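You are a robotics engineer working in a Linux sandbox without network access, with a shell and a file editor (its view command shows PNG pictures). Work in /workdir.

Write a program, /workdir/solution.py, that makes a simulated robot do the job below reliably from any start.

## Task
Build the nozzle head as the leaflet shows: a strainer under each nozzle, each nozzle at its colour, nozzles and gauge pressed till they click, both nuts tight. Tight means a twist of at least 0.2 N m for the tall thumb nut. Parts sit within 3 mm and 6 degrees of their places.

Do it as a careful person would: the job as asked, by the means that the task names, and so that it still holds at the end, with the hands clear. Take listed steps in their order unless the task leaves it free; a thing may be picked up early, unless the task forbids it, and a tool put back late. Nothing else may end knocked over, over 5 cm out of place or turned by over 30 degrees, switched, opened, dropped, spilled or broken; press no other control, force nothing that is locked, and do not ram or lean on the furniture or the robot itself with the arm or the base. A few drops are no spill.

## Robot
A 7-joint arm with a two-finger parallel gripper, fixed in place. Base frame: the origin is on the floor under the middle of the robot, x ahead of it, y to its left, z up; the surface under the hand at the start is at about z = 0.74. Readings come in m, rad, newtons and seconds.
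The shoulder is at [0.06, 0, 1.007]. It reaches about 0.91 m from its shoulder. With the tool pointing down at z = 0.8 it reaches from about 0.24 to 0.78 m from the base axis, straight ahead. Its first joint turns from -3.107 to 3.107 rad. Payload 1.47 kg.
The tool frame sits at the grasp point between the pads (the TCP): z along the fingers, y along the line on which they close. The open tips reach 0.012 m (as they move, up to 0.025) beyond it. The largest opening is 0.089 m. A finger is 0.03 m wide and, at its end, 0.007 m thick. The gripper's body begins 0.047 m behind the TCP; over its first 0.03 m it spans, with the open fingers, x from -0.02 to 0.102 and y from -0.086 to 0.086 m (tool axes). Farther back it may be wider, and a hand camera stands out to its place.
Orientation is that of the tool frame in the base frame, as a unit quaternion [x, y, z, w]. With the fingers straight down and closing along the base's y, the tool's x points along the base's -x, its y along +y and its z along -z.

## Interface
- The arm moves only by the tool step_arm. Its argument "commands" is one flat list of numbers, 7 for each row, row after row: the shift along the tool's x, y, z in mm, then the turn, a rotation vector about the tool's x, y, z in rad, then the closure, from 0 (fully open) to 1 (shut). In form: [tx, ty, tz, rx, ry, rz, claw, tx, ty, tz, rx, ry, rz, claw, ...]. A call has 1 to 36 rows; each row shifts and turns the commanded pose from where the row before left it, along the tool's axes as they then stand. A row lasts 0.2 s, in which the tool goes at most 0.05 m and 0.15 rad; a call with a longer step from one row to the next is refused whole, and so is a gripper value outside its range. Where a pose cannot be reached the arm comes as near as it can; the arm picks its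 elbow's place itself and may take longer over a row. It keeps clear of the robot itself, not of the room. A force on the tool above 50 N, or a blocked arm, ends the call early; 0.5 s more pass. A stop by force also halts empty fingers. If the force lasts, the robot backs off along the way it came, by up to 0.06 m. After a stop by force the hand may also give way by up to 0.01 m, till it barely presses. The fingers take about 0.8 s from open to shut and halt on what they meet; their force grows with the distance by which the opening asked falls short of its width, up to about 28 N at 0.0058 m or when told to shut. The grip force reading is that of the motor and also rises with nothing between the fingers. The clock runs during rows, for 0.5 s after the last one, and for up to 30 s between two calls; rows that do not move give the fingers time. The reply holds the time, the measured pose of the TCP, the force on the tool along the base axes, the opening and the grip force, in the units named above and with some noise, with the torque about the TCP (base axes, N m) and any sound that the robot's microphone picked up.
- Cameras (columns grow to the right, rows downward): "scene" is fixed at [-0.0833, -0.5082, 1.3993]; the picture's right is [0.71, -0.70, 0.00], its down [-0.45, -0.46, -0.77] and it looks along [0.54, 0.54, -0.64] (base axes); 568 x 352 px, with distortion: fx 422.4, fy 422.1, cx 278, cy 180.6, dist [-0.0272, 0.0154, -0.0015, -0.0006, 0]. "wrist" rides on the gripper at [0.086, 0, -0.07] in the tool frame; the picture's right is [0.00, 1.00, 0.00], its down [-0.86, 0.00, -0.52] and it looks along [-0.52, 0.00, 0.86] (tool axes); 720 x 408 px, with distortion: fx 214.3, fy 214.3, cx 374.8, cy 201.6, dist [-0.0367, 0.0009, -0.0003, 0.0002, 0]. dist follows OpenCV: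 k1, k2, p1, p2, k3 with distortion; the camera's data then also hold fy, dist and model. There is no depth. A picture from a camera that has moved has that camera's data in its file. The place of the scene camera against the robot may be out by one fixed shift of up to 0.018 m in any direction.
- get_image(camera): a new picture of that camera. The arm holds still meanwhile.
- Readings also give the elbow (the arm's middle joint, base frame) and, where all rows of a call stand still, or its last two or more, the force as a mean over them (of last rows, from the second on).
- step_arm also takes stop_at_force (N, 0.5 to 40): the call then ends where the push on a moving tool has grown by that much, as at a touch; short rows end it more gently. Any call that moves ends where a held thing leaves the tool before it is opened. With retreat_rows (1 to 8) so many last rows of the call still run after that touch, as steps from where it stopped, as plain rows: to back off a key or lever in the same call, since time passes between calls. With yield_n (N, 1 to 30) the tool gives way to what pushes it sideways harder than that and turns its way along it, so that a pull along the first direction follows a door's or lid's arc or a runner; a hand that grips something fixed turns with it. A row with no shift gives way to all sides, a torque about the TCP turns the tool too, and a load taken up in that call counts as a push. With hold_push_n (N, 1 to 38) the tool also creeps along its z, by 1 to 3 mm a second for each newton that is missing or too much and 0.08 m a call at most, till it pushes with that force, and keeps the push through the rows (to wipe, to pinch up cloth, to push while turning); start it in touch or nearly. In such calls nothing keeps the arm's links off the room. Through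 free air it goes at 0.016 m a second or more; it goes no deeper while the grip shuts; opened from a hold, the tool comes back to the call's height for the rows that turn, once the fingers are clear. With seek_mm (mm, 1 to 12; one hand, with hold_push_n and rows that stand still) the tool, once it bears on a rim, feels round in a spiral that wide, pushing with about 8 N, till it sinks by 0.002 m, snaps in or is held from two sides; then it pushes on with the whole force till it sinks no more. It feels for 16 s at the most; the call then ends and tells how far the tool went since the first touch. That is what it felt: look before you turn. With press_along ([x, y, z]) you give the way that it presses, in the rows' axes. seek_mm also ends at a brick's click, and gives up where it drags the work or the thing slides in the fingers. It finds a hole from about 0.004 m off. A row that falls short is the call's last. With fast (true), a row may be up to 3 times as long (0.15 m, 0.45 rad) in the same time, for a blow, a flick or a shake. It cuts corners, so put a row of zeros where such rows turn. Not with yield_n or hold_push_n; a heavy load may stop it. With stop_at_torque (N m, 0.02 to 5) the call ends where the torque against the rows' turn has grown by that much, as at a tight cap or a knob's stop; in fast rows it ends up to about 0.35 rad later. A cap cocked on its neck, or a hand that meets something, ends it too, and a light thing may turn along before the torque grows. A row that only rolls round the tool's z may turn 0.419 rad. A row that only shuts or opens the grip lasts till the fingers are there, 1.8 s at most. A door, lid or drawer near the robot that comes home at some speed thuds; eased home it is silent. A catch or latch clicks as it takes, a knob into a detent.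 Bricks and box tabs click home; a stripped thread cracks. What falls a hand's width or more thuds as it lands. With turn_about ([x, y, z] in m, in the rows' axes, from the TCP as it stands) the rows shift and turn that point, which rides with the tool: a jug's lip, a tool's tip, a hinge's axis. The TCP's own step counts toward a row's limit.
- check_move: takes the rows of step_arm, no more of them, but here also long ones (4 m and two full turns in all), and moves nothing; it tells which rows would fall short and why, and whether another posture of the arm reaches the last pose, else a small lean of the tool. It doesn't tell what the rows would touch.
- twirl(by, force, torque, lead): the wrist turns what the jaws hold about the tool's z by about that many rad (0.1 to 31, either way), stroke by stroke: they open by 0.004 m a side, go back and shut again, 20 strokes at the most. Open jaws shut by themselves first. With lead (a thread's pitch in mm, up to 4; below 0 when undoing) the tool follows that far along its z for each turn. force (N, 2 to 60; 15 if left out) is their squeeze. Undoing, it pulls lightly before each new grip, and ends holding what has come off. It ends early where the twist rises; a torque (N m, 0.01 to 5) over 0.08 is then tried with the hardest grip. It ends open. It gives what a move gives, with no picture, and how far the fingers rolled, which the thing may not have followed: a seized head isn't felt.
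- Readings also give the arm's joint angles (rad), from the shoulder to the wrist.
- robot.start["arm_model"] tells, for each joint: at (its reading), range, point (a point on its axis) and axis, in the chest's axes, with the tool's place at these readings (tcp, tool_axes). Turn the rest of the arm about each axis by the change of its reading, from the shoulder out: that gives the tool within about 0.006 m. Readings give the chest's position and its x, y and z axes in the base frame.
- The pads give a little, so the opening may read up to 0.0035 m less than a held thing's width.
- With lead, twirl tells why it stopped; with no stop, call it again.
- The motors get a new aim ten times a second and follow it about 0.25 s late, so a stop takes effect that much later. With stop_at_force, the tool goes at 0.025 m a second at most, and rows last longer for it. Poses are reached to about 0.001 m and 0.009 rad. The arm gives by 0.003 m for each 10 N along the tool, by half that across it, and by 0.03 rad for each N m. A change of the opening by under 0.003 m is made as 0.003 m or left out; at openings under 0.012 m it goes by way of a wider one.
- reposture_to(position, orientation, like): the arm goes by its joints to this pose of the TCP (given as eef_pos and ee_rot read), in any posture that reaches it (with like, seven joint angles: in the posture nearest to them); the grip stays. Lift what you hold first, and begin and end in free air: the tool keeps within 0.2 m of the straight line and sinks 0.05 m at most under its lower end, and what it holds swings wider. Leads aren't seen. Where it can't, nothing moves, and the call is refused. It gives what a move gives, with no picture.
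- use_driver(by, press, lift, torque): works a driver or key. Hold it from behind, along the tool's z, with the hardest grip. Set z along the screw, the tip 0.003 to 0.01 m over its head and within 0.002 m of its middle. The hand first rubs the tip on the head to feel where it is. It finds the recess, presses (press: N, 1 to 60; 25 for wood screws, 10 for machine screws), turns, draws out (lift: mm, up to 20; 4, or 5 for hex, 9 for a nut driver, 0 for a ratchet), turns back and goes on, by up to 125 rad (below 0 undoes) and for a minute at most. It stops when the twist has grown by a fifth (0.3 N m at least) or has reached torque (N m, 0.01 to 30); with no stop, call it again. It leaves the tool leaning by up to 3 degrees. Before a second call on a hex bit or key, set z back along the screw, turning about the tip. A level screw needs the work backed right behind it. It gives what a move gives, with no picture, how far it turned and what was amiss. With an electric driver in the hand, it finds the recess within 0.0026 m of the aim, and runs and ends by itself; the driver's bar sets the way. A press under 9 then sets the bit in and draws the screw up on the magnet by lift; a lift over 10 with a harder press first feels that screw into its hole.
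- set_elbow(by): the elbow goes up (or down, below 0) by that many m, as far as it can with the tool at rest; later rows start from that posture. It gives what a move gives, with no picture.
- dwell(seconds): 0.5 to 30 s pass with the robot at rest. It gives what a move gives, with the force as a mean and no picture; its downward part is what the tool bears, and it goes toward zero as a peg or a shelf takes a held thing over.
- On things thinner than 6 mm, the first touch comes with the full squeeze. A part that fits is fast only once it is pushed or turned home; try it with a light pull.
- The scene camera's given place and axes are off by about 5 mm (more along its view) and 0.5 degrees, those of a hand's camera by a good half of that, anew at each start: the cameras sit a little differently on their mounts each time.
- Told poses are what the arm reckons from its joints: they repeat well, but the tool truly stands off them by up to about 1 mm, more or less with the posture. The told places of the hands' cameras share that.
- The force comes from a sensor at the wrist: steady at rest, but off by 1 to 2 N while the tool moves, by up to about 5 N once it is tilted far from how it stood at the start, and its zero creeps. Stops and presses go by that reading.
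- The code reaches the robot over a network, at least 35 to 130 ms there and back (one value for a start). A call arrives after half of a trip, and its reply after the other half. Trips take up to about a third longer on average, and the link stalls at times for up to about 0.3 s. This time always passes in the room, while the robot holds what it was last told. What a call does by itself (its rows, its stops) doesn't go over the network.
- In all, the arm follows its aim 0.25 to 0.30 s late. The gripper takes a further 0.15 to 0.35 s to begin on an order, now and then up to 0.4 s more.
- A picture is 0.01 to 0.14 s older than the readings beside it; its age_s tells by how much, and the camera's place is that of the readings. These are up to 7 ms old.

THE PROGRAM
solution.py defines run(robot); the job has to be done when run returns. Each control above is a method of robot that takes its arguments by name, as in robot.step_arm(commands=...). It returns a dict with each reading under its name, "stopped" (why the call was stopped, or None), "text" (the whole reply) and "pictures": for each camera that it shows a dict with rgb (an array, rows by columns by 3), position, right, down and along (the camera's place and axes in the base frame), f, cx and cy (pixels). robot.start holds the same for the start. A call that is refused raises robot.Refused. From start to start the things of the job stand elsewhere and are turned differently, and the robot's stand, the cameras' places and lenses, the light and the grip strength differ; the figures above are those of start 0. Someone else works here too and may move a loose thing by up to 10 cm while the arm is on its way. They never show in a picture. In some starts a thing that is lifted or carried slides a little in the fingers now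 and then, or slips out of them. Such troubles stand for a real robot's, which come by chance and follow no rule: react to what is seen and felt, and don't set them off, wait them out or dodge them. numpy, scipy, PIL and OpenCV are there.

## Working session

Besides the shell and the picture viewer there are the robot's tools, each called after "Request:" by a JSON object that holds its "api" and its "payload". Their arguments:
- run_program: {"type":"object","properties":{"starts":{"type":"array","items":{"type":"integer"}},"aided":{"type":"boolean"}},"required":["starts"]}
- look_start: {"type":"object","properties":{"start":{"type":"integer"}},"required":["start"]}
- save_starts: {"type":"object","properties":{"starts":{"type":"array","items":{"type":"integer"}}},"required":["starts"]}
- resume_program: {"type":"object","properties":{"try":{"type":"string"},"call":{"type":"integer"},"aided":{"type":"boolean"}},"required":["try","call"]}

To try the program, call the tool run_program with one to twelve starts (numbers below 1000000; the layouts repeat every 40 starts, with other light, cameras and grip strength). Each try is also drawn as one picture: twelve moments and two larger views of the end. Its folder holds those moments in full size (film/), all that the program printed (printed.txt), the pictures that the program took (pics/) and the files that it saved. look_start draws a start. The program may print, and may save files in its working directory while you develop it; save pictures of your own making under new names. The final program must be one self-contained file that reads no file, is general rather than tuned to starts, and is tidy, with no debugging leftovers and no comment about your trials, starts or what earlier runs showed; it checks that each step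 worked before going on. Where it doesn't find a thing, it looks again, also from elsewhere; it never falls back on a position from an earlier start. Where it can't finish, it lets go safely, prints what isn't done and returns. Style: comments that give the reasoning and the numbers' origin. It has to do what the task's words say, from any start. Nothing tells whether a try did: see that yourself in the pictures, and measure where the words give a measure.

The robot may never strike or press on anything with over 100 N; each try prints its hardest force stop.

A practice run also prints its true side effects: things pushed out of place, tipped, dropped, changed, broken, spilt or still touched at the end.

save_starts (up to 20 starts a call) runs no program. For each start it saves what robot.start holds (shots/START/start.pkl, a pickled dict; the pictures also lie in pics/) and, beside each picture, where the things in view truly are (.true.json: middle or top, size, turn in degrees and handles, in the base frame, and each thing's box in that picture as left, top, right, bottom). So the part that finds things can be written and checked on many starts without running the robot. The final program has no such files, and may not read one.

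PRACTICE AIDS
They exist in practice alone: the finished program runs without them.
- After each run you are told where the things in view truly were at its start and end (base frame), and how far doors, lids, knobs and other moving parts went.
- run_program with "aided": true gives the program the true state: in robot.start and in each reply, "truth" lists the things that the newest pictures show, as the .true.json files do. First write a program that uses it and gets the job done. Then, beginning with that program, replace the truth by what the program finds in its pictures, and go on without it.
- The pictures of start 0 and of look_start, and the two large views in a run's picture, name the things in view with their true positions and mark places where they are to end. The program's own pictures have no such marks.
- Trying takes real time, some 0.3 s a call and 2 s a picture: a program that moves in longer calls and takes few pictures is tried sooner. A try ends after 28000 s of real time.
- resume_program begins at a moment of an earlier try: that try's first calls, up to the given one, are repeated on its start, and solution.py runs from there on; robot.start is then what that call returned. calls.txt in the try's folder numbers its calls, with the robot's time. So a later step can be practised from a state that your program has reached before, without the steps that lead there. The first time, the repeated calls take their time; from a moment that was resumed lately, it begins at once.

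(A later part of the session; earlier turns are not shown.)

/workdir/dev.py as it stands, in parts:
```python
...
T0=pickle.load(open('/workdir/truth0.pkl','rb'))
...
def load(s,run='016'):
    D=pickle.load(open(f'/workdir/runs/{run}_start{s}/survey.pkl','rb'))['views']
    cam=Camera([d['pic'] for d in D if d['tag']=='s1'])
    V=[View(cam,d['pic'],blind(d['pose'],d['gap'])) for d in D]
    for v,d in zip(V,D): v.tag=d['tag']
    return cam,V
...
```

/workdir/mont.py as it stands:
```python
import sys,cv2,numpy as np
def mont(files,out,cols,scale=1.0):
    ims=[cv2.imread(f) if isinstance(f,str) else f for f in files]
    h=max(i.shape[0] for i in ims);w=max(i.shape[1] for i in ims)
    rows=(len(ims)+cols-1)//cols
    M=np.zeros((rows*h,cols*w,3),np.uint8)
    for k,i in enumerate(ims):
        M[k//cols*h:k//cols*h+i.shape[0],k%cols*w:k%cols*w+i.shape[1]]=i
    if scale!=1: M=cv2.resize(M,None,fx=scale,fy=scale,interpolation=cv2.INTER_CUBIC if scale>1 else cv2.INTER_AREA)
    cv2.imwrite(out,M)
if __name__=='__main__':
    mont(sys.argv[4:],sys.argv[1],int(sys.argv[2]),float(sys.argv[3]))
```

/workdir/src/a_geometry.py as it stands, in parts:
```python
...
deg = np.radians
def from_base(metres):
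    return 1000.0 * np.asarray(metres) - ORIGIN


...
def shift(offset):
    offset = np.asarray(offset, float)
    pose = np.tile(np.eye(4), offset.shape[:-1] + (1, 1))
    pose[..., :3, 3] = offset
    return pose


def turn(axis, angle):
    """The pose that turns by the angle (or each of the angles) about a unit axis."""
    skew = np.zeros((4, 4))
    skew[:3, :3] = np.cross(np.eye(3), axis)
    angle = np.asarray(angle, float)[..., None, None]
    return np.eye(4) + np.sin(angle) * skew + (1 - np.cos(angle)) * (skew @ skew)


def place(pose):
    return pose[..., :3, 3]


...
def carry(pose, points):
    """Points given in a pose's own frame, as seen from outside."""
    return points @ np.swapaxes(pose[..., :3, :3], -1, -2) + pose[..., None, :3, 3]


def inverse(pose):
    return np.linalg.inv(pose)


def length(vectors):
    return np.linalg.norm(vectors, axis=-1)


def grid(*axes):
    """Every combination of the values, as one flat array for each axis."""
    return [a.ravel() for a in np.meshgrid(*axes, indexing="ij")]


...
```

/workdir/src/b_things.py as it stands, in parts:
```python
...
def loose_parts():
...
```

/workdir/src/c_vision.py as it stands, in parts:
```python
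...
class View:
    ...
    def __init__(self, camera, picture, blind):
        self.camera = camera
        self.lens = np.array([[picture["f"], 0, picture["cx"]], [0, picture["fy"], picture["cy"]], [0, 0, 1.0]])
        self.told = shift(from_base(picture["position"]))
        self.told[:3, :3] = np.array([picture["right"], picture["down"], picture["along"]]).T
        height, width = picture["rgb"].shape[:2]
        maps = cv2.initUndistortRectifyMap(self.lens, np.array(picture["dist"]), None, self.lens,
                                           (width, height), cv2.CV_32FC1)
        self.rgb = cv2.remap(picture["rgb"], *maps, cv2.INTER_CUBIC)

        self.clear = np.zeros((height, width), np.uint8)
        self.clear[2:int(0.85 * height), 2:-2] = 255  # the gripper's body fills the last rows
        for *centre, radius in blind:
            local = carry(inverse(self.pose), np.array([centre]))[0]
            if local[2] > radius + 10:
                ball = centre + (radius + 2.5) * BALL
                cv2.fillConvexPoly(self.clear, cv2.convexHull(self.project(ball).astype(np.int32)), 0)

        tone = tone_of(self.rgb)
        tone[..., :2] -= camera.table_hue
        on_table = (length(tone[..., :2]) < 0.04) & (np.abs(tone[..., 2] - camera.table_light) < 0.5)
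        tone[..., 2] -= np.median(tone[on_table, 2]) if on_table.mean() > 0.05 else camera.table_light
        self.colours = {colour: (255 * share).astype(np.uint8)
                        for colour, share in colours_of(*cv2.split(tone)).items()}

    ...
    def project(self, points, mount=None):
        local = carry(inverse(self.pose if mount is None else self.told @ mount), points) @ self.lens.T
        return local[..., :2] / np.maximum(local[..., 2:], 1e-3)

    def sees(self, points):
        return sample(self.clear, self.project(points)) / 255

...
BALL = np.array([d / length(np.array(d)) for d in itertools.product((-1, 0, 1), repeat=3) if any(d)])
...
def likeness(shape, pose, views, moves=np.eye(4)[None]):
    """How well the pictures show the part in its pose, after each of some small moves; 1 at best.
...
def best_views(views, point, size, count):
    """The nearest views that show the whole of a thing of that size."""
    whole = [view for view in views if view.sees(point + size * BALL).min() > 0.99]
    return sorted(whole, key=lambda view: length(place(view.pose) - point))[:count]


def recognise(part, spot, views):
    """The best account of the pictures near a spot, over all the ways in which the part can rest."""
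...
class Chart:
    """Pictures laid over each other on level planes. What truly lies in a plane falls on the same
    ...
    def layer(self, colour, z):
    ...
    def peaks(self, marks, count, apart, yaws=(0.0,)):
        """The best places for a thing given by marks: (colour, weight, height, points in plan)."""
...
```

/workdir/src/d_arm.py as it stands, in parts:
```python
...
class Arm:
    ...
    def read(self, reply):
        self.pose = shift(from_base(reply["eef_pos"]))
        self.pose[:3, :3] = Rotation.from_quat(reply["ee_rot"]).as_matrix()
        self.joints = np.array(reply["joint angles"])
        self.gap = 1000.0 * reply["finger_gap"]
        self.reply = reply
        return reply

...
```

```bash
cd /workdir && python3 - <<'E'
s=open('src/c_vision.py').read()
s=s.replace('''        for *centre, radius in blind:
            local = carry(inverse(self.pose), np.array([centre]))[0]
            if local[2] > radius + 10:
                ball = centre + (radius + 2.5) * BALL
                cv2.fillConvexPoly(self.clear, cv2.convexHull(self.project(ball).astype(np.int32)), 0)
''','''        for *centre, radius in blind:
            self.hide(centre + (radius + 2.5) * BALL)
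''')
s=s.replace('''    def sees(self, points):''','''    def hide(self, points):
        """Rules out the pixels that a convex body with these points covers."""
        ahead = points[carry(inverse(self.pose), points)[:, 2] > 12]
        if len(ahead) > 2:
            cv2.fillConvexPoly(self.clear, cv2.convexHull(self.project(ahead).astype(np.int32)), 0)

    def sees(self, points):''')
s=s.replace("view.sees(point + size * BALL).min() > 0.99]","view.sees(point + size * BALL).mean() > 0.9]")
open('src/c_vision.py','w').write(s)
E
cat > t13.py <<'E'
from dev import *
C=pickle.load(open('cal.pkl','rb')); ims=[]
for s in C:
    cam,V=load(s); cam.mount,Q=C[s]; T={x['name']:x for x in T0[s]}
    L=T['leaflet']; Lp=shift(from_base(L['centre']))@turn(Z,deg(L['yaw']))@shift([0,-94,-133])@LEAFLET_LEAN
    for v in V: v.hide(carry(Lp,np.stack(grid(np.linspace(-212,212,15),[0],np.linspace(0,299,11)),1)))
    ch=Chart(V); part=loose_parts()[0]
    tr=[x for x in T0[s] if part.name in x['name'] and 'block' not in x['name']]
    for mi,marks in enumerate(part.marks):
        pk=ch.peaks(marks,40,12); r=[]
        for x in tr:
            d=[length((place(P)-from_base(x['centre']))[:2]) for a,P in pk]; k=int(np.argmin(d)); r.append(f'rank {k} {pk[k][0]:.2f} {d[k]:.0f}mm' if d[k]<8 else '-')
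        print(s,mi,r,round(float(pk[-1][0]),2))
    for x in tr:
        c=from_base(x['centre']); vs=best_views(V,c,part.shape.radius,3); sc,p=recognise(part,c,vs)
        print('    ',len(vs),[int(length(place(v.pose)-c)) for v in vs],round(sc,2),(carry(p,STRAINER.middle[None])[0]-c).round(1),round(p[2,2],1),[round(float(likeness(STRAINER,p,[v])[0]),2) for v in vs])
    if s in(20,35): ims.append((np.dstack([ch.layer(WHITE,26),ch.layer(TABLE,14),ch.layer(DARK,14)])*255).astype(np.uint8)[::-1][20:280,110:400])
mont(ims,'v/a.png',2,2)
E
python3 t13.py
```

```text
19 0 ['rank 39 0.48 1mm', 'rank 1 0.67 1mm', 'rank 0 0.69 1mm', 'rank 2 0.64 6mm'] 0.48
19 1 ['-', '-', '-', '-'] 0.45
19 2 ['rank 21 0.46 6mm', 'rank 2 0.65 1mm', 'rank 0 0.68 1mm', 'rank 3 0.64 0mm'] 0.42
     3 [235, 386, 450] 0.26 [ 0.  -0.5  0. ] 1.0 [0.31, 0.18, 0.21]
     3 [209, 270, 310] 0.46 [0.2 0.5 0. ] 1.0 [0.51, 0.35, 0.41]
     3 [208, 260, 331] 0.46 [-0.2 -0.2  0. ] 1.0 [0.54, 0.36, 0.39]
     3 [280, 295, 304] 0.49 [ 0.5 -0.2  0. ] 1.0 [0.27, 0.52, 0.47]
20 0 ['-', '-', 'rank 19 0.61 3mm', '-'] 0.5
20 1 ['-', '-', '-', '-'] 0.49
20 2 ['-', 'rank 2 0.62 3mm', 'rank 0 0.74 2mm', '-'] 0.41
     3 [306, 438, 451] 0.34 [-0.8 -0.8  0. ] 1.0 [0.39, 0.29, 0.22]
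     2 [341, 450] 0.31 [-0.8 -0.8  0. ] 1.0 [0.3, 0.32]
     3 [270, 312, 324] 0.49 [-1.  -0.8  0. ] 1.0 [0.52, 0.4, 0.46]
     3 [208, 308, 313] 0.43 [-0.2 -0.8  0. ] 1.0 [0.51, 0.23, 0.35]
26 0 ['rank 33 0.48 2mm', 'rank 0 0.69 2mm', 'rank 3 0.68 2mm', 'rank 1 0.68 1mm'] 0.46
26 1 ['-', '-', '-', '-'] 0.43
26 2 ['-', 'rank 2 0.68 4mm', 'rank 3 0.62 2mm', 'rank 0 0.73 3mm'] 0.4
     3 [229, 335, 357] 0.4 [0.8 1.8 0. ] 1.0 [0.43, 0.24, 0.37]
     3 [262, 263, 291] 0.6 [1.  1.5 0. ] 1.0 [0.51, 0.61, 0.59]
     3 [238, 274, 326] 0.6 [0.8 1.8 0. ] 1.0 [0.59, 0.61, 0.5]
     3 [318, 336, 362] 0.53 [0.5 2.5 0. ] 1.0 [0.36, 0.56, 0.5]
35 0 ['rank 28 0.52 3mm', 'rank 1 0.80 4mm', 'rank 6 0.66 3mm', 'rank 3 0.74 4mm'] 0.48
35 1 ['-', '-', '-', '-'] 0.46
35 2 ['rank 24 0.46 4mm', 'rank 1 0.72 2mm', 'rank 0 0.72 3mm', 'rank 2 0.67 2mm'] 0.42
     3 [271, 367, 411] 0.37 [-0.2  0.5  0. ] 1.0 [0.36, 0.38, 0.28]
     2 [382, 383] 0.48 [0.  0.8 0. ] 1.0 [0.42, 0.53]
     3 [309, 347, 413] 0.5 [0.2 0.8 0. ] 1.0 [0.44, 0.56, 0.4]
     3 [265, 337, 405] 0.52 [-0.2  0.8  0. ] 1.0 [0.58, 0.47, 0.44]
```

View /workdir/v/a.png

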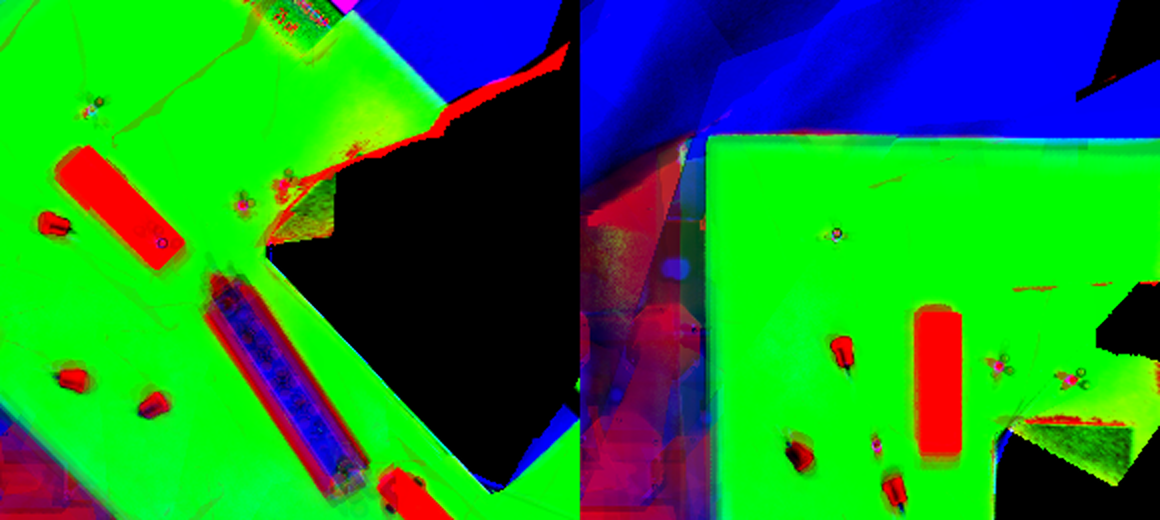

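```bash
cd /workdir; wc -l src/*.py dev.py; ls
```

```text
  163 src/a_geometry.py
   96 src/b_things.py
  301 src/c_vision.py
  151 src/d_arm.py
   23 dev.py
  734 total
__pycache__
cal.pkl
cal0.npy
dev.py
e1.py
e2.py
e3.py
e4.py
fit0.py
lib0.py
lib1.py
mont.py
pics
runs
shots
solution.py
src
start0
t1.py
t10.py
t11.py
t12.py
t13.py
t2.py
t3.py
t4.py
t5.py
t6.py
t7.py
t8.py
t9.py
truth0.pkl
v
vis0.py
```

```bash
cd /workdir; cat src/a_geometry.py src/b_things.py
```

```text
import itertools
from dataclasses import dataclass

import cv2
import numpy as np
from scipy.spatial.transform import Rotation

# ----------------------------------------------------------------------------------------------
# Geometry. Lengths are in mm, in the base frame's axes, from the point of the table's plane that
# lies under the shoulder. A pose is a 4x4 matrix, and most helpers also take stacks of them.
# ----------------------------------------------------------------------------------------------

ORIGIN = np.array([60.0, 0.0, 740.0])
X, Y, Z = np.eye(3)
deg = np.radians


def from_base(metres):
    return 1000.0 * np.asarray(metres) - ORIGIN


def wrap(angle):
    return (angle + np.pi) % (2 * np.pi) - np.pi


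def shift(offset):
    offset = np.asarray(offset, float)
    pose = np.tile(np.eye(4), offset.shape[:-1] + (1, 1))
    pose[..., :3, 3] = offset
    return pose


def turn(axis, angle):
    """The pose that turns by the angle (or each of the angles) about a unit axis."""
    skew = np.zeros((4, 4))
    skew[:3, :3] = np.cross(np.eye(3), axis)
    angle = np.asarray(angle, float)[..., None, None]
    return np.eye(4) + np.sin(angle) * skew + (1 - np.cos(angle)) * (skew @ skew)


def place(pose):
    return pose[..., :3, 3]


def heading(vector):
    return np.arctan2(vector[..., 1], vector[..., 0])


def carry(pose, points):
    """Points given in a pose's own frame, as seen from outside."""
    return points @ np.swapaxes(pose[..., :3, :3], -1, -2) + pose[..., None, :3, 3]


def inverse(pose):
    return np.linalg.inv(pose)


def length(vectors):
    return np.linalg.norm(vectors, axis=-1)


def grid(*axes):
    """Every combination of the values, as one flat array for each axis."""
    return [a.ravel() for a in np.meshgrid(*axes, indexing="ij")]


def nudge(pivot, dx, dy, dyaw):
    """A slide over the table, with a turn about the vertical through the pivot."""
    slide = np.stack(np.broadcast_arrays(dx, dy, 0.0), -1)
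    return shift(pivot + slide) @ turn(Z, dyaw) @ shift(-pivot)


def hand_down(azimuth, lean=0.0):
    """The tool pointing down, its camera looking toward the azimuth; a positive lean swings the
    fingers that way too, and so brings the camera lower."""
    return turn(Z, azimuth) @ turn(Y, np.pi - np.asarray(lean))


def rod(colour, radius, z0, z1, x=0.0, sharp=True):
    """An upright cylinder. Sharp solids are exact enough for their edges to be measured."""
    return colour, (x, 0.0, (z0 + z1) / 2), (radius, radius, (z1 - z0) / 2), True, sharp


def disc(colour, radius, z, x=0.0, sharp=True):
    """A thin patch on a face, such as a hole's mouth. Of two, the smaller one shows."""
    return rod(colour, radius, z - 0.1 / radius, z + 0.1 / radius, x, sharp)


def box(colour, xs, ys, zs, sharp=True):
    low, high = np.array([xs, ys, zs], float).T
    return colour, tuple((low + high) / 2), tuple((high - low) / 2), False, sharp


class Shape:
    """A union of coloured boxes and upright cylinders, for both seeing and avoiding a thing."""

    def __init__(self, *solids):
        self.solids = solids
        self.colour, self.centre, self.half, self.round, self.sharp = map(np.array, zip(*solids))
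        self.low = (self.centre - self.half).min(0)
        self.high = (self.centre + self.half).max(0)
        self.middle = (self.low + self.high) / 2
        self.radius = length(self.high - self.low) / 2

    def distance(self, points):
        """The signed distance from points in the shape's frame to its surface."""
        offset = np.abs(points[:, None] - self.centre)
        out = offset - self.half
        radial = np.hypot(offset[..., 0], offset[..., 1]) - self.half[:, 0]
        out[..., 0] = np.where(self.round, radial, out[..., 0])
        out[..., 1] = np.where(self.round, -np.inf, out[..., 1])
        return (length(np.maximum(out, 0)) + np.minimum(out.max(-1), 0)).min(1)

    def cast(self, eye, rays):
        """For rays from the eye: the solid that each meets first (or -1), and after how many
        ray lengths."""
        start = np.reshape(eye, (-1, 1, 3)) - self.centre
        rays = np.where(np.abs(rays) < 1e-9, 1e-9, rays)[:, None]
        halfway, span = -start / rays, self.half / np.abs(rays)
        enter, leave = (halfway - span).max(-1), (halfway + span).min(-1)
        flat = (rays[..., :2] ** 2).sum(-1)
        nearest = -(start * rays)[..., :2].sum(-1) / flat
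        chord = nearest ** 2 - ((start[..., :2] ** 2).sum(-1) - self.half[:, 0] ** 2) / flat
        root = np.sqrt(np.maximum(chord, 0))
        enter = np.where(self.round, np.maximum(enter, nearest - root), enter)
        leave = np.where(self.round, np.minimum(leave, nearest + root), leave)
        enter = np.where(enter < leave, enter, np.inf)
        depth = enter.min(1)
        return np.where(np.isfinite(depth), enter.argmin(1), -1), depth

    def edges(self, eye, spacing):
        """Points on the rims, side outlines and box edges of the sharp solids, with tangents."""
        points, tangents = [], []

        def line(a, b):
            count = int(length(b - a) / (2 * spacing))
            points.append(a + np.outer((np.arange(count) + 0.5) / max(count, 1), b - a))
            tangents.append(np.tile((b - a) / length(b - a), (count, 1)))

        for centre, half, is_round in zip(*(a[self.sharp] for a in (self.centre, self.half, self.round))):
            if is_round:
                angles = np.linspace(0, 2 * np.pi, int(2 * np.pi * half[0] / spacing), endpoint=False)
                spokes = turn(Z, angles)[:, :3, 0]
                for end in (1, -1) if half[2] > 0.1 else (1,):
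                    points.append(centre + half[0] * spokes + end * half[2] * Z)
                    tangents.append(np.cross(Z, spokes))
                graze = np.arccos(min(1.0, half[0] / length((eye - centre)[:2])))
                for spoke in turn(Z, heading(eye - centre) + np.array([graze, -graze]))[:, :3, 0]:
                    line(centre + half * (spoke - Z), centre + half * (spoke + Z))
            else:
                for axis, a, b in itertools.product(range(3), (1, -1), (1, -1)):
                    if np.roll([1, a, b], axis)[2] < 0 and half[2] < 0.1:
                        continue
                    line(centre + half * np.roll([-1, a, b], axis), centre + half * np.roll([1, a, b], axis))
        return np.concatenate(points), np.concatenate(tangents)

    def lowest(self, pose):
        """The height of the lowest point of a round shape in a pose (or in each of them)."""
        up = pose[..., 2, 2, None]
        rims = self.centre[:, 2] * up - self.half[:, 2] * np.abs(up)
        rims = rims - self.half[:, 0] * np.sqrt(np.maximum(1 - up ** 2, 0))
        return pose[..., 2, 3] + rims.min(-1)


# ----------------------------------------------------------------------------------------------
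# The things of the job. All sizes were measured in close, calibrated pictures of the hand camera.
# ----------------------------------------------------------------------------------------------

TABLE, DARK, GREY, WHITE, RED, GREEN, BLUE, YELLOW, SHADE, ANY = range(10)
NOZZLE_COLOURS = {"red": RED, "green": GREEN, "blue": BLUE, "yellow": YELLOW}

# The bar's frame: on the table, midway between the ports, x toward the gauge's socket.
PORTS = (-54.0, -18.0, 18.0, 54.0)
STUDS = (-94.0, 94.0)
SOCKET = 146.0
LABEL_Y, LABEL_Z = -22.0, 29.5
BAR = Shape(
    box(DARK, (-110, 166), (-36, 36), (0, 6.3)),
    box(SHADE, (-110, 166), (-22, 22), (6.3, 41.4), sharp=False), box(GREY, (-110, 166), (-22, 22), (41.4, 41.5)),
    box(YELLOW, (-126, -110), (-8, 8), (17, 33), sharp=False),
    box(RED, (-132, -126), (-7, 7), (18, 32), sharp=False),
    rod(YELLOW, 10, 41.5, 59, SOCKET), disc(DARK, 4.7, 59, SOCKET),
    *(solid for x in PORTS for solid in (rod(GREY, 8.3, 41.5, 46.2, x, sharp=False),
                                         disc(WHITE, 8.3, 46.2, x), disc(DARK, 6.25, 46.2, x))),
    *(solid for x in STUDS for solid in (rod(ANY, 7.5, 41.5, 48, x, sharp=False),
                                         rod(ANY, 4, 48, 73, x, sharp=False))))
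PLATE = Shape(box(SHADE, (-106, 106), (-18, 18), (0, 7.9), sharp=False), box(DARK, (-106, 106), (-18, 18), (7.9, 8)),
              *(disc(SHADE, 10.75, 8, x) for x in PORTS), *(disc(ANY, 4.5, 8, x) for x in STUDS))
LEAFLET = Shape(box(WHITE, (-210, 210), (0, 3), (0, 297)))  # A3, on its lower edge
LEAFLET_LEAN = turn(X, deg(-27))

# Round parts stand on their frame's origin, the way up in which they are fitted.
STRAINER = Shape(rod(WHITE, 5.8, 0, 4), rod(DARK, 5.7, 4, 22), rod(WHITE, 5.8, 22, 26), disc(DARK, 3.7, 26))
NUT = Shape(rod(YELLOW, 8.3, 0, 15), rod(YELLOW, 13.2, 15, 26), disc(DARK, 4.2, 26), disc(DARK, 4.2, 0))
GAUGE = Shape(rod(YELLOW, 4, 0, 14), rod(YELLOW, 7, 14, 21), rod(WHITE, 20, 21, 40), disc(WHITE, 18, 40))


def nozzle_shape(colour):
    return Shape(rod(colour, 13, 0, 5.5), rod(colour, 10, 5.5, 28.5), disc(ANY, 8.5, 0),
                 rod(WHITE, 4, 28.5, 35), rod(WHITE, 2.5, 35, 41))


def dots(xs, ys):
    return np.stack(grid(xs, ys), 1).astype(float)


def ring(radius):
    return radius * turn(Z, deg(np.arange(0, 360, 45)))[:, :2, 0]


def blob(colour, z, radius, weight=1.0):
    """Marks for a patch of colour of about that radius, with none of it around."""
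    return [(colour, weight, z, ring(0.6 * radius)), (colour, -weight, z, ring(1.5 * radius + 5))]


# Marks tell Chart.peaks how a thing looks from above: colour, weight, height and points in plan.
# The bar's hold with or without the plate on it.
BAR_MARKS = [(TABLE, -1, 20, dots(np.linspace(-100, 156, 8), [-20, 20])),
             (TABLE, 1, 0, dots(np.linspace(-100, 156, 6), [-48, 48])),
             (WHITE, 0.5, 40, dots([120, 130, 160], [-15, 15])),
             (YELLOW, 1, 52, dots([140, 152], [-6, 6])), (YELLOW, 0.5, 20, dots([-121, -116], [0]))]
PLATE_MARKS = [(DARK, 1, 14, dots(np.linspace(-100, 100, 11), [-12, 12])),
               (DARK, -0.7, 14, dots(np.linspace(-100, 100, 6), [-25, 25])),
               (DARK, -0.3, 14, dots([-115, 115], [-10, 10]))]
LEAFLET_MARKS = [(TABLE, -1.5, 0, dots(np.linspace(-204, 204, 9), [5, 30, 70])),
                 (TABLE, 1, 0, dots(np.linspace(-204, 204, 9), [-6])),
                 (TABLE, 1, 0, dots([-218, 218], [5, 15, 25]))]


def resting(shape, tilt, height=0.0):
    """A round part tilted by so many degrees, on a surface that high, its middle over the origin."""
    pose = turn(Y, deg(tilt)) @ shift(-shape.middle)
    return shift((height - shape.lowest(pose)) * Z) @ pose


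@dataclass(eq=False)
class Part:
    name: str
    shape: Shape
    marks: list          # one set for each way in which it can show on a chart
    rests: list          # the poses in which it comes to rest
    pose: np.ndarray = None


def loose_parts():
    # A strainer stands on the table or 8 mm up in its block; the gauge's block holds it as high.
    # The tilts are those at which two rims touch the table.
    strainer = dict(shape=STRAINER, rests=[resting(STRAINER, 0), resting(STRAINER, 0, 8), resting(STRAINER, 90)],
                    marks=[blob(WHITE, 26, 5.8) + blob(TABLE, 14, 5, -0.5), blob(WHITE, 34, 5.8), blob(TABLE, 6, 7, -1)])
    nut = dict(shape=NUT, rests=[resting(NUT, tilt) for tilt in (0, 73, 90, 180)], marks=[blob(YELLOW, 20, 13)])
    parts = [Part("strainer", **strainer) for _ in PORTS]
    for name, colour in NOZZLE_COLOURS.items():
        shape = nozzle_shape(colour)
        parts.append(Part(name + " nozzle", shape, [blob(colour, 14, 11)], [resting(shape, 0), resting(shape, 97)]))
    parts += [Part("nut", **nut) for _ in STUDS]
    parts.append(Part("gauge", GAUGE, [blob(WHITE, 40, 18), blob(WHITE, 26, 14)],
                      [resting(GAUGE, 0, 8)] + [resting(GAUGE, tilt) for tilt in (0, 56, 90, 180)]))
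    return parts
```

```bash
cd /workdir; cat src/c_vision.py
```

```text
# ----------------------------------------------------------------------------------------------
# Seeing
# ----------------------------------------------------------------------------------------------

# Typical RGB against the table's; only the direction of the change across an edge is used.
SWATCHES = np.array([(1, 1, 1), (0.25, 0.28, 0.38), (0.95, 1.05, 1.35), (1.3, 1.4, 1.7), (1.1, 0.3, 0.3),
                     (0.25, 0.7, 0.45), (0.2, 0.5, 1.2), (1.2, 0.95, 0.35), (0.15, 0.1, 0.03), (1, 1, 1)])


def tone_of(rgb):
    """For each pixel: log(R/G), log(B/G) and its log brightness."""
    logs = np.log(rgb.astype(np.float32) + 4)  # the 4 keeps grain in the blacks from looking coloured
    return np.stack([logs[..., 0] - logs[..., 1], logs[..., 2] - logs[..., 1], logs.mean(-1)], -1)


def ramp(values, zero, one):
    return np.clip((values - zero) / (one - zero), 0, 1)


def colours_of(red, blue, light):
    """How much each pixel is of each colour, from 0 to 1. The three parts of the tone come less
    the table's, which takes out the camera's cast and exposure. The ramps span the gaps between
    the tones that the parts show, lit and shaded. Brass pales where it is brightly lit."""
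    lit = ramp(light, -2.4, -1.9)
    white = ramp(light + 2 * blue, 0.05, 0.35) * ramp(blue, -0.02, 0.05) * ramp(np.abs(red), 0.3, 0.2)
    return {TABLE: (ramp(np.abs(red - 0.01), 0.10, 0.05) * ramp(np.abs(blue + 0.04), 0.14, 0.09)
                    * ramp(np.abs(light + 0.2), 0.7, 0.45)),
            DARK: ramp(light, -0.25, -0.85),
            WHITE: white,
            RED: ramp(red, 0.4, 0.7) * ramp(blue, -1.4, -1.0) * lit,
            GREEN: ramp(red, -0.25, -0.45) * ramp(blue, 0.25, 0.1) * lit,
            BLUE: ramp(blue, 0.33, 0.5) * ramp(red, -0.1, -0.25) * lit,
            YELLOW: (ramp(0.5 * light - blue, 0.17, 0.33) * ramp(blue, -0.04, -0.12)
                     * ramp(np.abs(red - 0.15), 0.35, 0.25))}


def sample(image, pixels):
    """The image at any array of pixel positions; 0 outside it."""
    flat = np.clip(pixels, -9, 9999).astype(np.float32).reshape(-1, pixels.shape[-2], 2)
    values = cv2.remap(image, flat, None, cv2.INTER_LINEAR)
    return values.reshape(pixels.shape[:-1] + image.shape[2:]).astype(np.float32)


class Camera:
    """What all pictures of the hand camera share: its true seat on the mount, and the table's hue."""

    def __init__(self, pictures):
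        self.mount = np.eye(4)
        # The table is the yellowest of the large areas: start among the pixels with least blue
        # and move to the nearest peak of hues.
        tones = np.concatenate([tone_of(p["rgb"][:230:4, ::4]).reshape(-1, 3) for p in pictures])
        hues = tones[tones[:, 2] > 4.3, :2]
        self.table_hue = np.median(hues[hues[:, 1] < np.percentile(hues[:, 1], 25)], 0)
        for _ in range(10):
            self.table_hue = hues[length(hues - self.table_hue) < 0.05].mean(0)
        self.table_light = np.median(tones[length(tones[:, :2] - self.table_hue) < 0.04, 2])


class View:
    """One picture, undistorted and split into colours. `blind` holds spheres that block the view."""

    def __init__(self, camera, picture, blind):
        self.camera = camera
        self.lens = np.array([[picture["f"], 0, picture["cx"]], [0, picture["fy"], picture["cy"]], [0, 0, 1.0]])
        self.told = shift(from_base(picture["position"]))
        self.told[:3, :3] = np.array([picture["right"], picture["down"], picture["along"]]).T
        height, width = picture["rgb"].shape[:2]
        maps = cv2.initUndistortRectifyMap(self.lens, np.array(picture["dist"]), None, self.lens,
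                                           (width, height), cv2.CV_32FC1)
        self.rgb = cv2.remap(picture["rgb"], *maps, cv2.INTER_CUBIC)

        self.clear = np.zeros((height, width), np.uint8)
        self.clear[2:int(0.85 * height), 2:-2] = 255  # the gripper's body fills the last rows
        for *centre, radius in blind:
            self.hide(centre + (radius + 2.5) * BALL)

        tone = tone_of(self.rgb)
        tone[..., :2] -= camera.table_hue
        on_table = (length(tone[..., :2]) < 0.04) & (np.abs(tone[..., 2] - camera.table_light) < 0.5)
        tone[..., 2] -= np.median(tone[on_table, 2]) if on_table.mean() > 0.05 else camera.table_light
        self.colours = {colour: (255 * share).astype(np.uint8)
                        for colour, share in colours_of(*cv2.split(tone)).items()}

    @property
    def pose(self):
        return self.told @ self.camera.mount

    def project(self, points, mount=None):
        local = carry(inverse(self.pose if mount is None else self.told @ mount), points) @ self.lens.T
        return local[..., :2] / np.maximum(local[..., 2:], 1e-3)

    def hide(self, points):
        """Rules out the pixels that a convex body with these points covers."""
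        ahead = points[carry(inverse(self.pose), points)[:, 2] > 12]
        if len(ahead) > 2:
            cv2.fillConvexPoly(self.clear, cv2.convexHull(self.project(ahead).astype(np.int32)), 0)

    def sees(self, points):
        return sample(self.clear, self.project(points)) / 255

    def edges(self, shape, pose, reach):
        """Looks for the shape's visible colour edges within `reach` pixels of where they should be.
        Gives the shape's points, the picture's normals and pixels for them, and weights."""
        eye = place(inverse(pose) @ self.pose)
        points, tangents = shape.edges(eye, 1.5)
        across = np.cross(points - eye, tangents)
        across *= 0.5 / length(across)[:, None]
        before, after = (shape.cast(eye, points + side * across - eye)[0] for side in (-1, 1))
        colour = np.append(shape.colour, TABLE)
        keep = (colour[before] != colour[after]) & (colour[before] != ANY) & (colour[after] != ANY)
        keep &= shape.cast(eye, points - eye)[1] > 1 - 1.0 / length(points - eye)
        keep &= self.sees(carry(pose, points)) > 0.99
        if keep.sum() < 2:
            return np.zeros((0, 3)), np.zeros((0, 2)), np.zeros((0, 2)), np.zeros(0)
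        points, tangents, across = points[keep], tangents[keep], across[keep]
        change = SWATCHES[colour[after[keep]]] - SWATCHES[colour[before[keep]]]

        pixels = self.project(carry(pose, points))
        along = self.project(carry(pose, points + 0.1 * tangents)) - pixels
        along /= length(along)[:, None] + 1e-9
        normals = along[:, ::-1] * [1, -1]
        normals *= np.sign(((self.project(carry(pose, points + across)) - pixels) * normals).sum(1))[:, None]
        steps = np.arange(-reach - 1, reach + 1.01, 0.5)
        line = pixels[:, None] + steps[:, None] * normals[:, None]
        profile = sum(sample(self.rgb, line + k * along[:, None]) for k in (-1, 0, 1)) / 3
        slope = ((profile[:, 2:] - profile[:, :-2]) * (change / length(change)[:, None])[:, None]).sum(2)
        left, middle, right, steps = slope[:, :-2], slope[:, 1:-1], slope[:, 2:], steps[2:-2]
        peaks = np.where((middle >= left) & (middle > right), middle, 0)
        best = np.arange(len(points)), (peaks * np.exp(-0.5 * (steps / reach) ** 2)).argmax(1)
        bend = np.minimum(left[best] - 2 * middle[best] + right[best], -1e-6)
        offsets = steps[best[1]] + np.clip(0.25 * (left[best] - right[best]) / bend, -0.5, 0.5)
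        # Grain alone gives slopes of a few grey levels a pixel; a clean edge gives 30 and more.
        return points, normals, pixels + offsets[:, None] * normals, np.clip((peaks[best] - 6) / 24, 0, 1)


BALL = np.array([d / length(np.array(d)) for d in itertools.product((-1, 0, 1), repeat=3) if any(d)])


def refine(shape, pose, views, calibrate=False, reaches=(4, 3, 2, 1.5, 1.5)):
    """Slides and turns a thing on the table until its edges lie on those in the pictures (robust
    Gauss-Newton). With calibrate, the camera's seat is fitted too. Gives the pose and the share
    of the edges that were found within a pixel."""
    camera, pivot = views[0].camera, carry(pose, shape.middle[None])[0]
    spread = np.array([5, 5, 0.05] + ([4, 4, 4, 0.01, 0.01, 0.01] if calibrate else []))
    first_mount, values = camera.mount, np.zeros(len(spread))

    def unpack(values):
        seat = np.eye(4)
        if calibrate:
            seat[:3, 3], seat[:3, :3] = values[3:6], Rotation.from_rotvec(values[6:]).as_matrix()
        return nudge(pivot, *values[:3]) @ pose, first_mount @ seat

    def misses(values):
        moved, mount = unpack(values)
        return np.concatenate([((view.project(carry(moved, points), mount) - pixels) * normals).sum(1)
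                               for view, (points, normals, pixels, _) in zip(views, marks)])

    for reach in reaches:
        marks = [view.edges(shape, unpack(values)[0], reach) for view in views]
        strength, miss = np.concatenate([mark[3] for mark in marks]), misses(values)
        rates = np.array([(misses(values + 0.01 * unit) - miss) / 0.01 for unit in np.diag(spread)]).T
        step = np.zeros(len(spread))
        for softness in reach * np.array([2, 1, 0.5, 0.3, 0.3, 0.3, 0.3]):
            weights = strength / (1 + ((miss + rates @ step) / softness) ** 2) ** 2
            step = np.linalg.solve((rates.T * weights) @ rates + np.eye(len(spread)),
                                   -(rates.T * weights) @ miss - values / spread)
        values = values + step * spread
        camera.mount = unpack(values)[1]
    found = (strength > 0.2) & (np.abs(misses(values)) < 1)
    return unpack(values)[0], found.sum() / max(len(found), 50)


def template(shape, eye):
    """How a round part stands out, seen from the eye: points in its frame and, for each colour,
    weights that are positive on its solids of that colour and negative just around them."""
    sight = shape.middle - eye
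    across = np.cross(sight, Z + 1e-4 * X)
    axes = np.array([across, np.cross(across, sight)])
    axes /= length(axes)[:, None]
    corners = np.array(list(itertools.product(*zip(shape.low, shape.high)))) - shape.middle
    half = np.abs(corners @ axes.T).max(0) + 3
    spacing = np.sqrt(half.prod() * 4 / 1100)
    u, v = (np.arange(-h, h, spacing) for h in half)
    points = shape.middle + np.stack(grid(u, v), 1) @ axes
    solid = shape.cast(eye, points - eye)[0].reshape(len(u), len(v))
    colour = np.append(shape.colour, TABLE)[solid]
    weights, total = {}, 0.0
    for index in np.unique(solid[(solid >= 0) & (colour != ANY)]):
        inside = solid == index
        near = cv2.dilate(inside.astype(np.uint8), np.ones((5, 5), np.uint8)) > 0
        around = near & (colour != shape.colour[index]) & (colour != ANY)
        # By the root of the area, so that a tip or a hole still has a say beside a large body.
        say = np.sqrt(inside.sum())
        contrast = say * (inside / inside.sum() - around / max(around.sum(), 1))
        weights[shape.colour[index]] = weights.get(shape.colour[index], 0) + contrast.ravel()
        total += say
    return points, {colour: w / total for colour, w in weights.items()}


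def likeness(shape, pose, views, moves=np.eye(4)[None]):
    """How well the pictures show the part in its pose, after each of some small moves; 1 at best.
    Of three or more views the worst is left out, as something may stand in its way."""
    scores = []
    for view in views:
        points, weights = template(shape, place(inverse(pose) @ view.pose))
        pixels = view.project(carry(moves @ pose, points))
        scores.append(sum(sample(view.colours[colour], pixels) @ w for colour, w in weights.items()) / 255)
    return np.sort(scores, 0)[len(views) > 2:].mean(0)


def align(shape, pose, views, steps, turning):
    """Climbs to the best likeness by sliding the part, and turning it if it lies."""
    score = 0.0
    for step in steps:
        spread = step * np.array([-1, 0, 1])
        moves = nudge(carry(pose, shape.middle[None])[0],
                      *grid(spread, spread, spread / shape.radius if turning else [0]))
        scores = likeness(shape, pose, views, moves)
        score, pose = scores.max(), moves[scores.argmax()] @ pose
    return score, pose


def best_views(views, point, size, count):
    """The nearest views that show the whole of a thing of that size."""
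    whole = [view for view in views if view.sees(point + size * BALL).mean() > 0.9]
    return sorted(whole, key=lambda view: length(place(view.pose) - point))[:count]


def recognise(part, spot, views):
    """The best account of the pictures near a spot, over all the ways in which the part can rest."""
    tries = []
    for rest in part.rests:
        lying = abs(rest[2, 2]) < 0.99
        for yaw in deg(np.arange(0, 360, 30)) if lying else [0.0]:
            pose = shift(np.r_[spot[:2], 0]) @ turn(Z, yaw) @ rest
            tries.append((*align(part.shape, pose, views, (4, 2), lying), lying))
    tries.sort(key=lambda attempt: -attempt[0])
    finals = [align(part.shape, pose, views, (2, 2, 1, 1, 0.5, 0.5, 0.25), lying)
              for _, pose, lying in tries[:3]]
    return max(finals, key=lambda final: final[0])


class Chart:
    """Pictures laid over each other on level planes. What truly lies in a plane falls on the same
    cell in all of them; the rest is smeared."""
    CELL = 2.5
    LOW, HIGH = np.array([-300.0, -750.0]), np.array([950.0, 950.0])
    SIZE = tuple(((HIGH - LOW) / CELL).astype(int))

    def __init__(self, views):
        self.views, self.layers, self.weights = views, {}, {}

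    @classmethod
    def spots(cls, rows, columns):
        return np.stack([cls.LOW[0] + cls.CELL * columns, cls.LOW[1] + cls.CELL * rows, 0.0 * rows], -1)

    @classmethod
    def warp(cls, view, image, z):
        plane = np.array([[cls.CELL, 0, cls.LOW[0]], [0, cls.CELL, cls.LOW[1]], [0, 0, z], [0, 0, 1]])
        to_pixel = view.lens @ inverse(view.pose)[:3] @ plane
        warped = cv2.warpPerspective(image, to_pixel, cls.SIZE, flags=cv2.INTER_LINEAR | cv2.WARP_INVERSE_MAP)
        return warped.astype(np.float32) / 255

    @classmethod
    def nearness(cls, view):
        """How much a view has to say about each cell: most under the camera, nothing behind it."""
        x, y = (cls.LOW[k] + cls.CELL * np.arange(cls.SIZE[k], dtype=np.float32) - view.pose[k, 3] for k in (0, 1))
        x, y, height = x[None].astype(np.float32), y[:, None].astype(np.float32), float(view.pose[2, 3])
        a, b, c = view.pose[:3, 2].tolist()
        return (a * x + b * y > c * height) * (200 ** 2 / (x * x + y * y + height ** 2)) ** 2

    def layer(self, colour, z):
        if (colour, z) not in self.layers:
            total, weight = 0.0, 1e-4
            for view in self.views:
                say = self.warp(view, view.clear, z) * self.nearness(view)
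                total, weight = total + say * self.warp(view, view.colours[colour], z), weight + say
            self.layers[colour, z] = total / weight
        return self.layers[colour, z]

    def peaks(self, marks, count, apart, yaws=(0.0,)):
        """The best places for a thing given by marks: (colour, weight, height, points in plan)."""
        best, best_yaw = np.full(self.SIZE[::-1], -9, np.float32), np.zeros(self.SIZE[::-1])
        pad = int(max(length(points).max() for *_, points in marks) / self.CELL) + 2
        padded = [np.pad(cv2.blur(self.layer(colour, z), (3, 3)), pad) * (weight / len(points))
                  for colour, weight, z, points in marks]
        for yaw in yaws:
            score = np.zeros_like(best)
            for layer, (*_, points) in zip(padded, marks):
                for i, j in pad + np.round(points @ turn(Z, yaw)[:2, :2].T / self.CELL).astype(int):
                    score += layer[j:j + self.SIZE[1], i:i + self.SIZE[0]]
            best_yaw[score > best] = yaw
            best = np.maximum(best, score)
        found = []
        for _ in range(count):
            row, column = np.unravel_index(best.argmax(), best.shape)
            found.append((best[row, column], shift(self.spots(row, column)) @ turn(Z, best_yaw[row, column])))
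            cv2.circle(best, (int(column), int(row)), int(apart / self.CELL), -9, -1)
        return found
```

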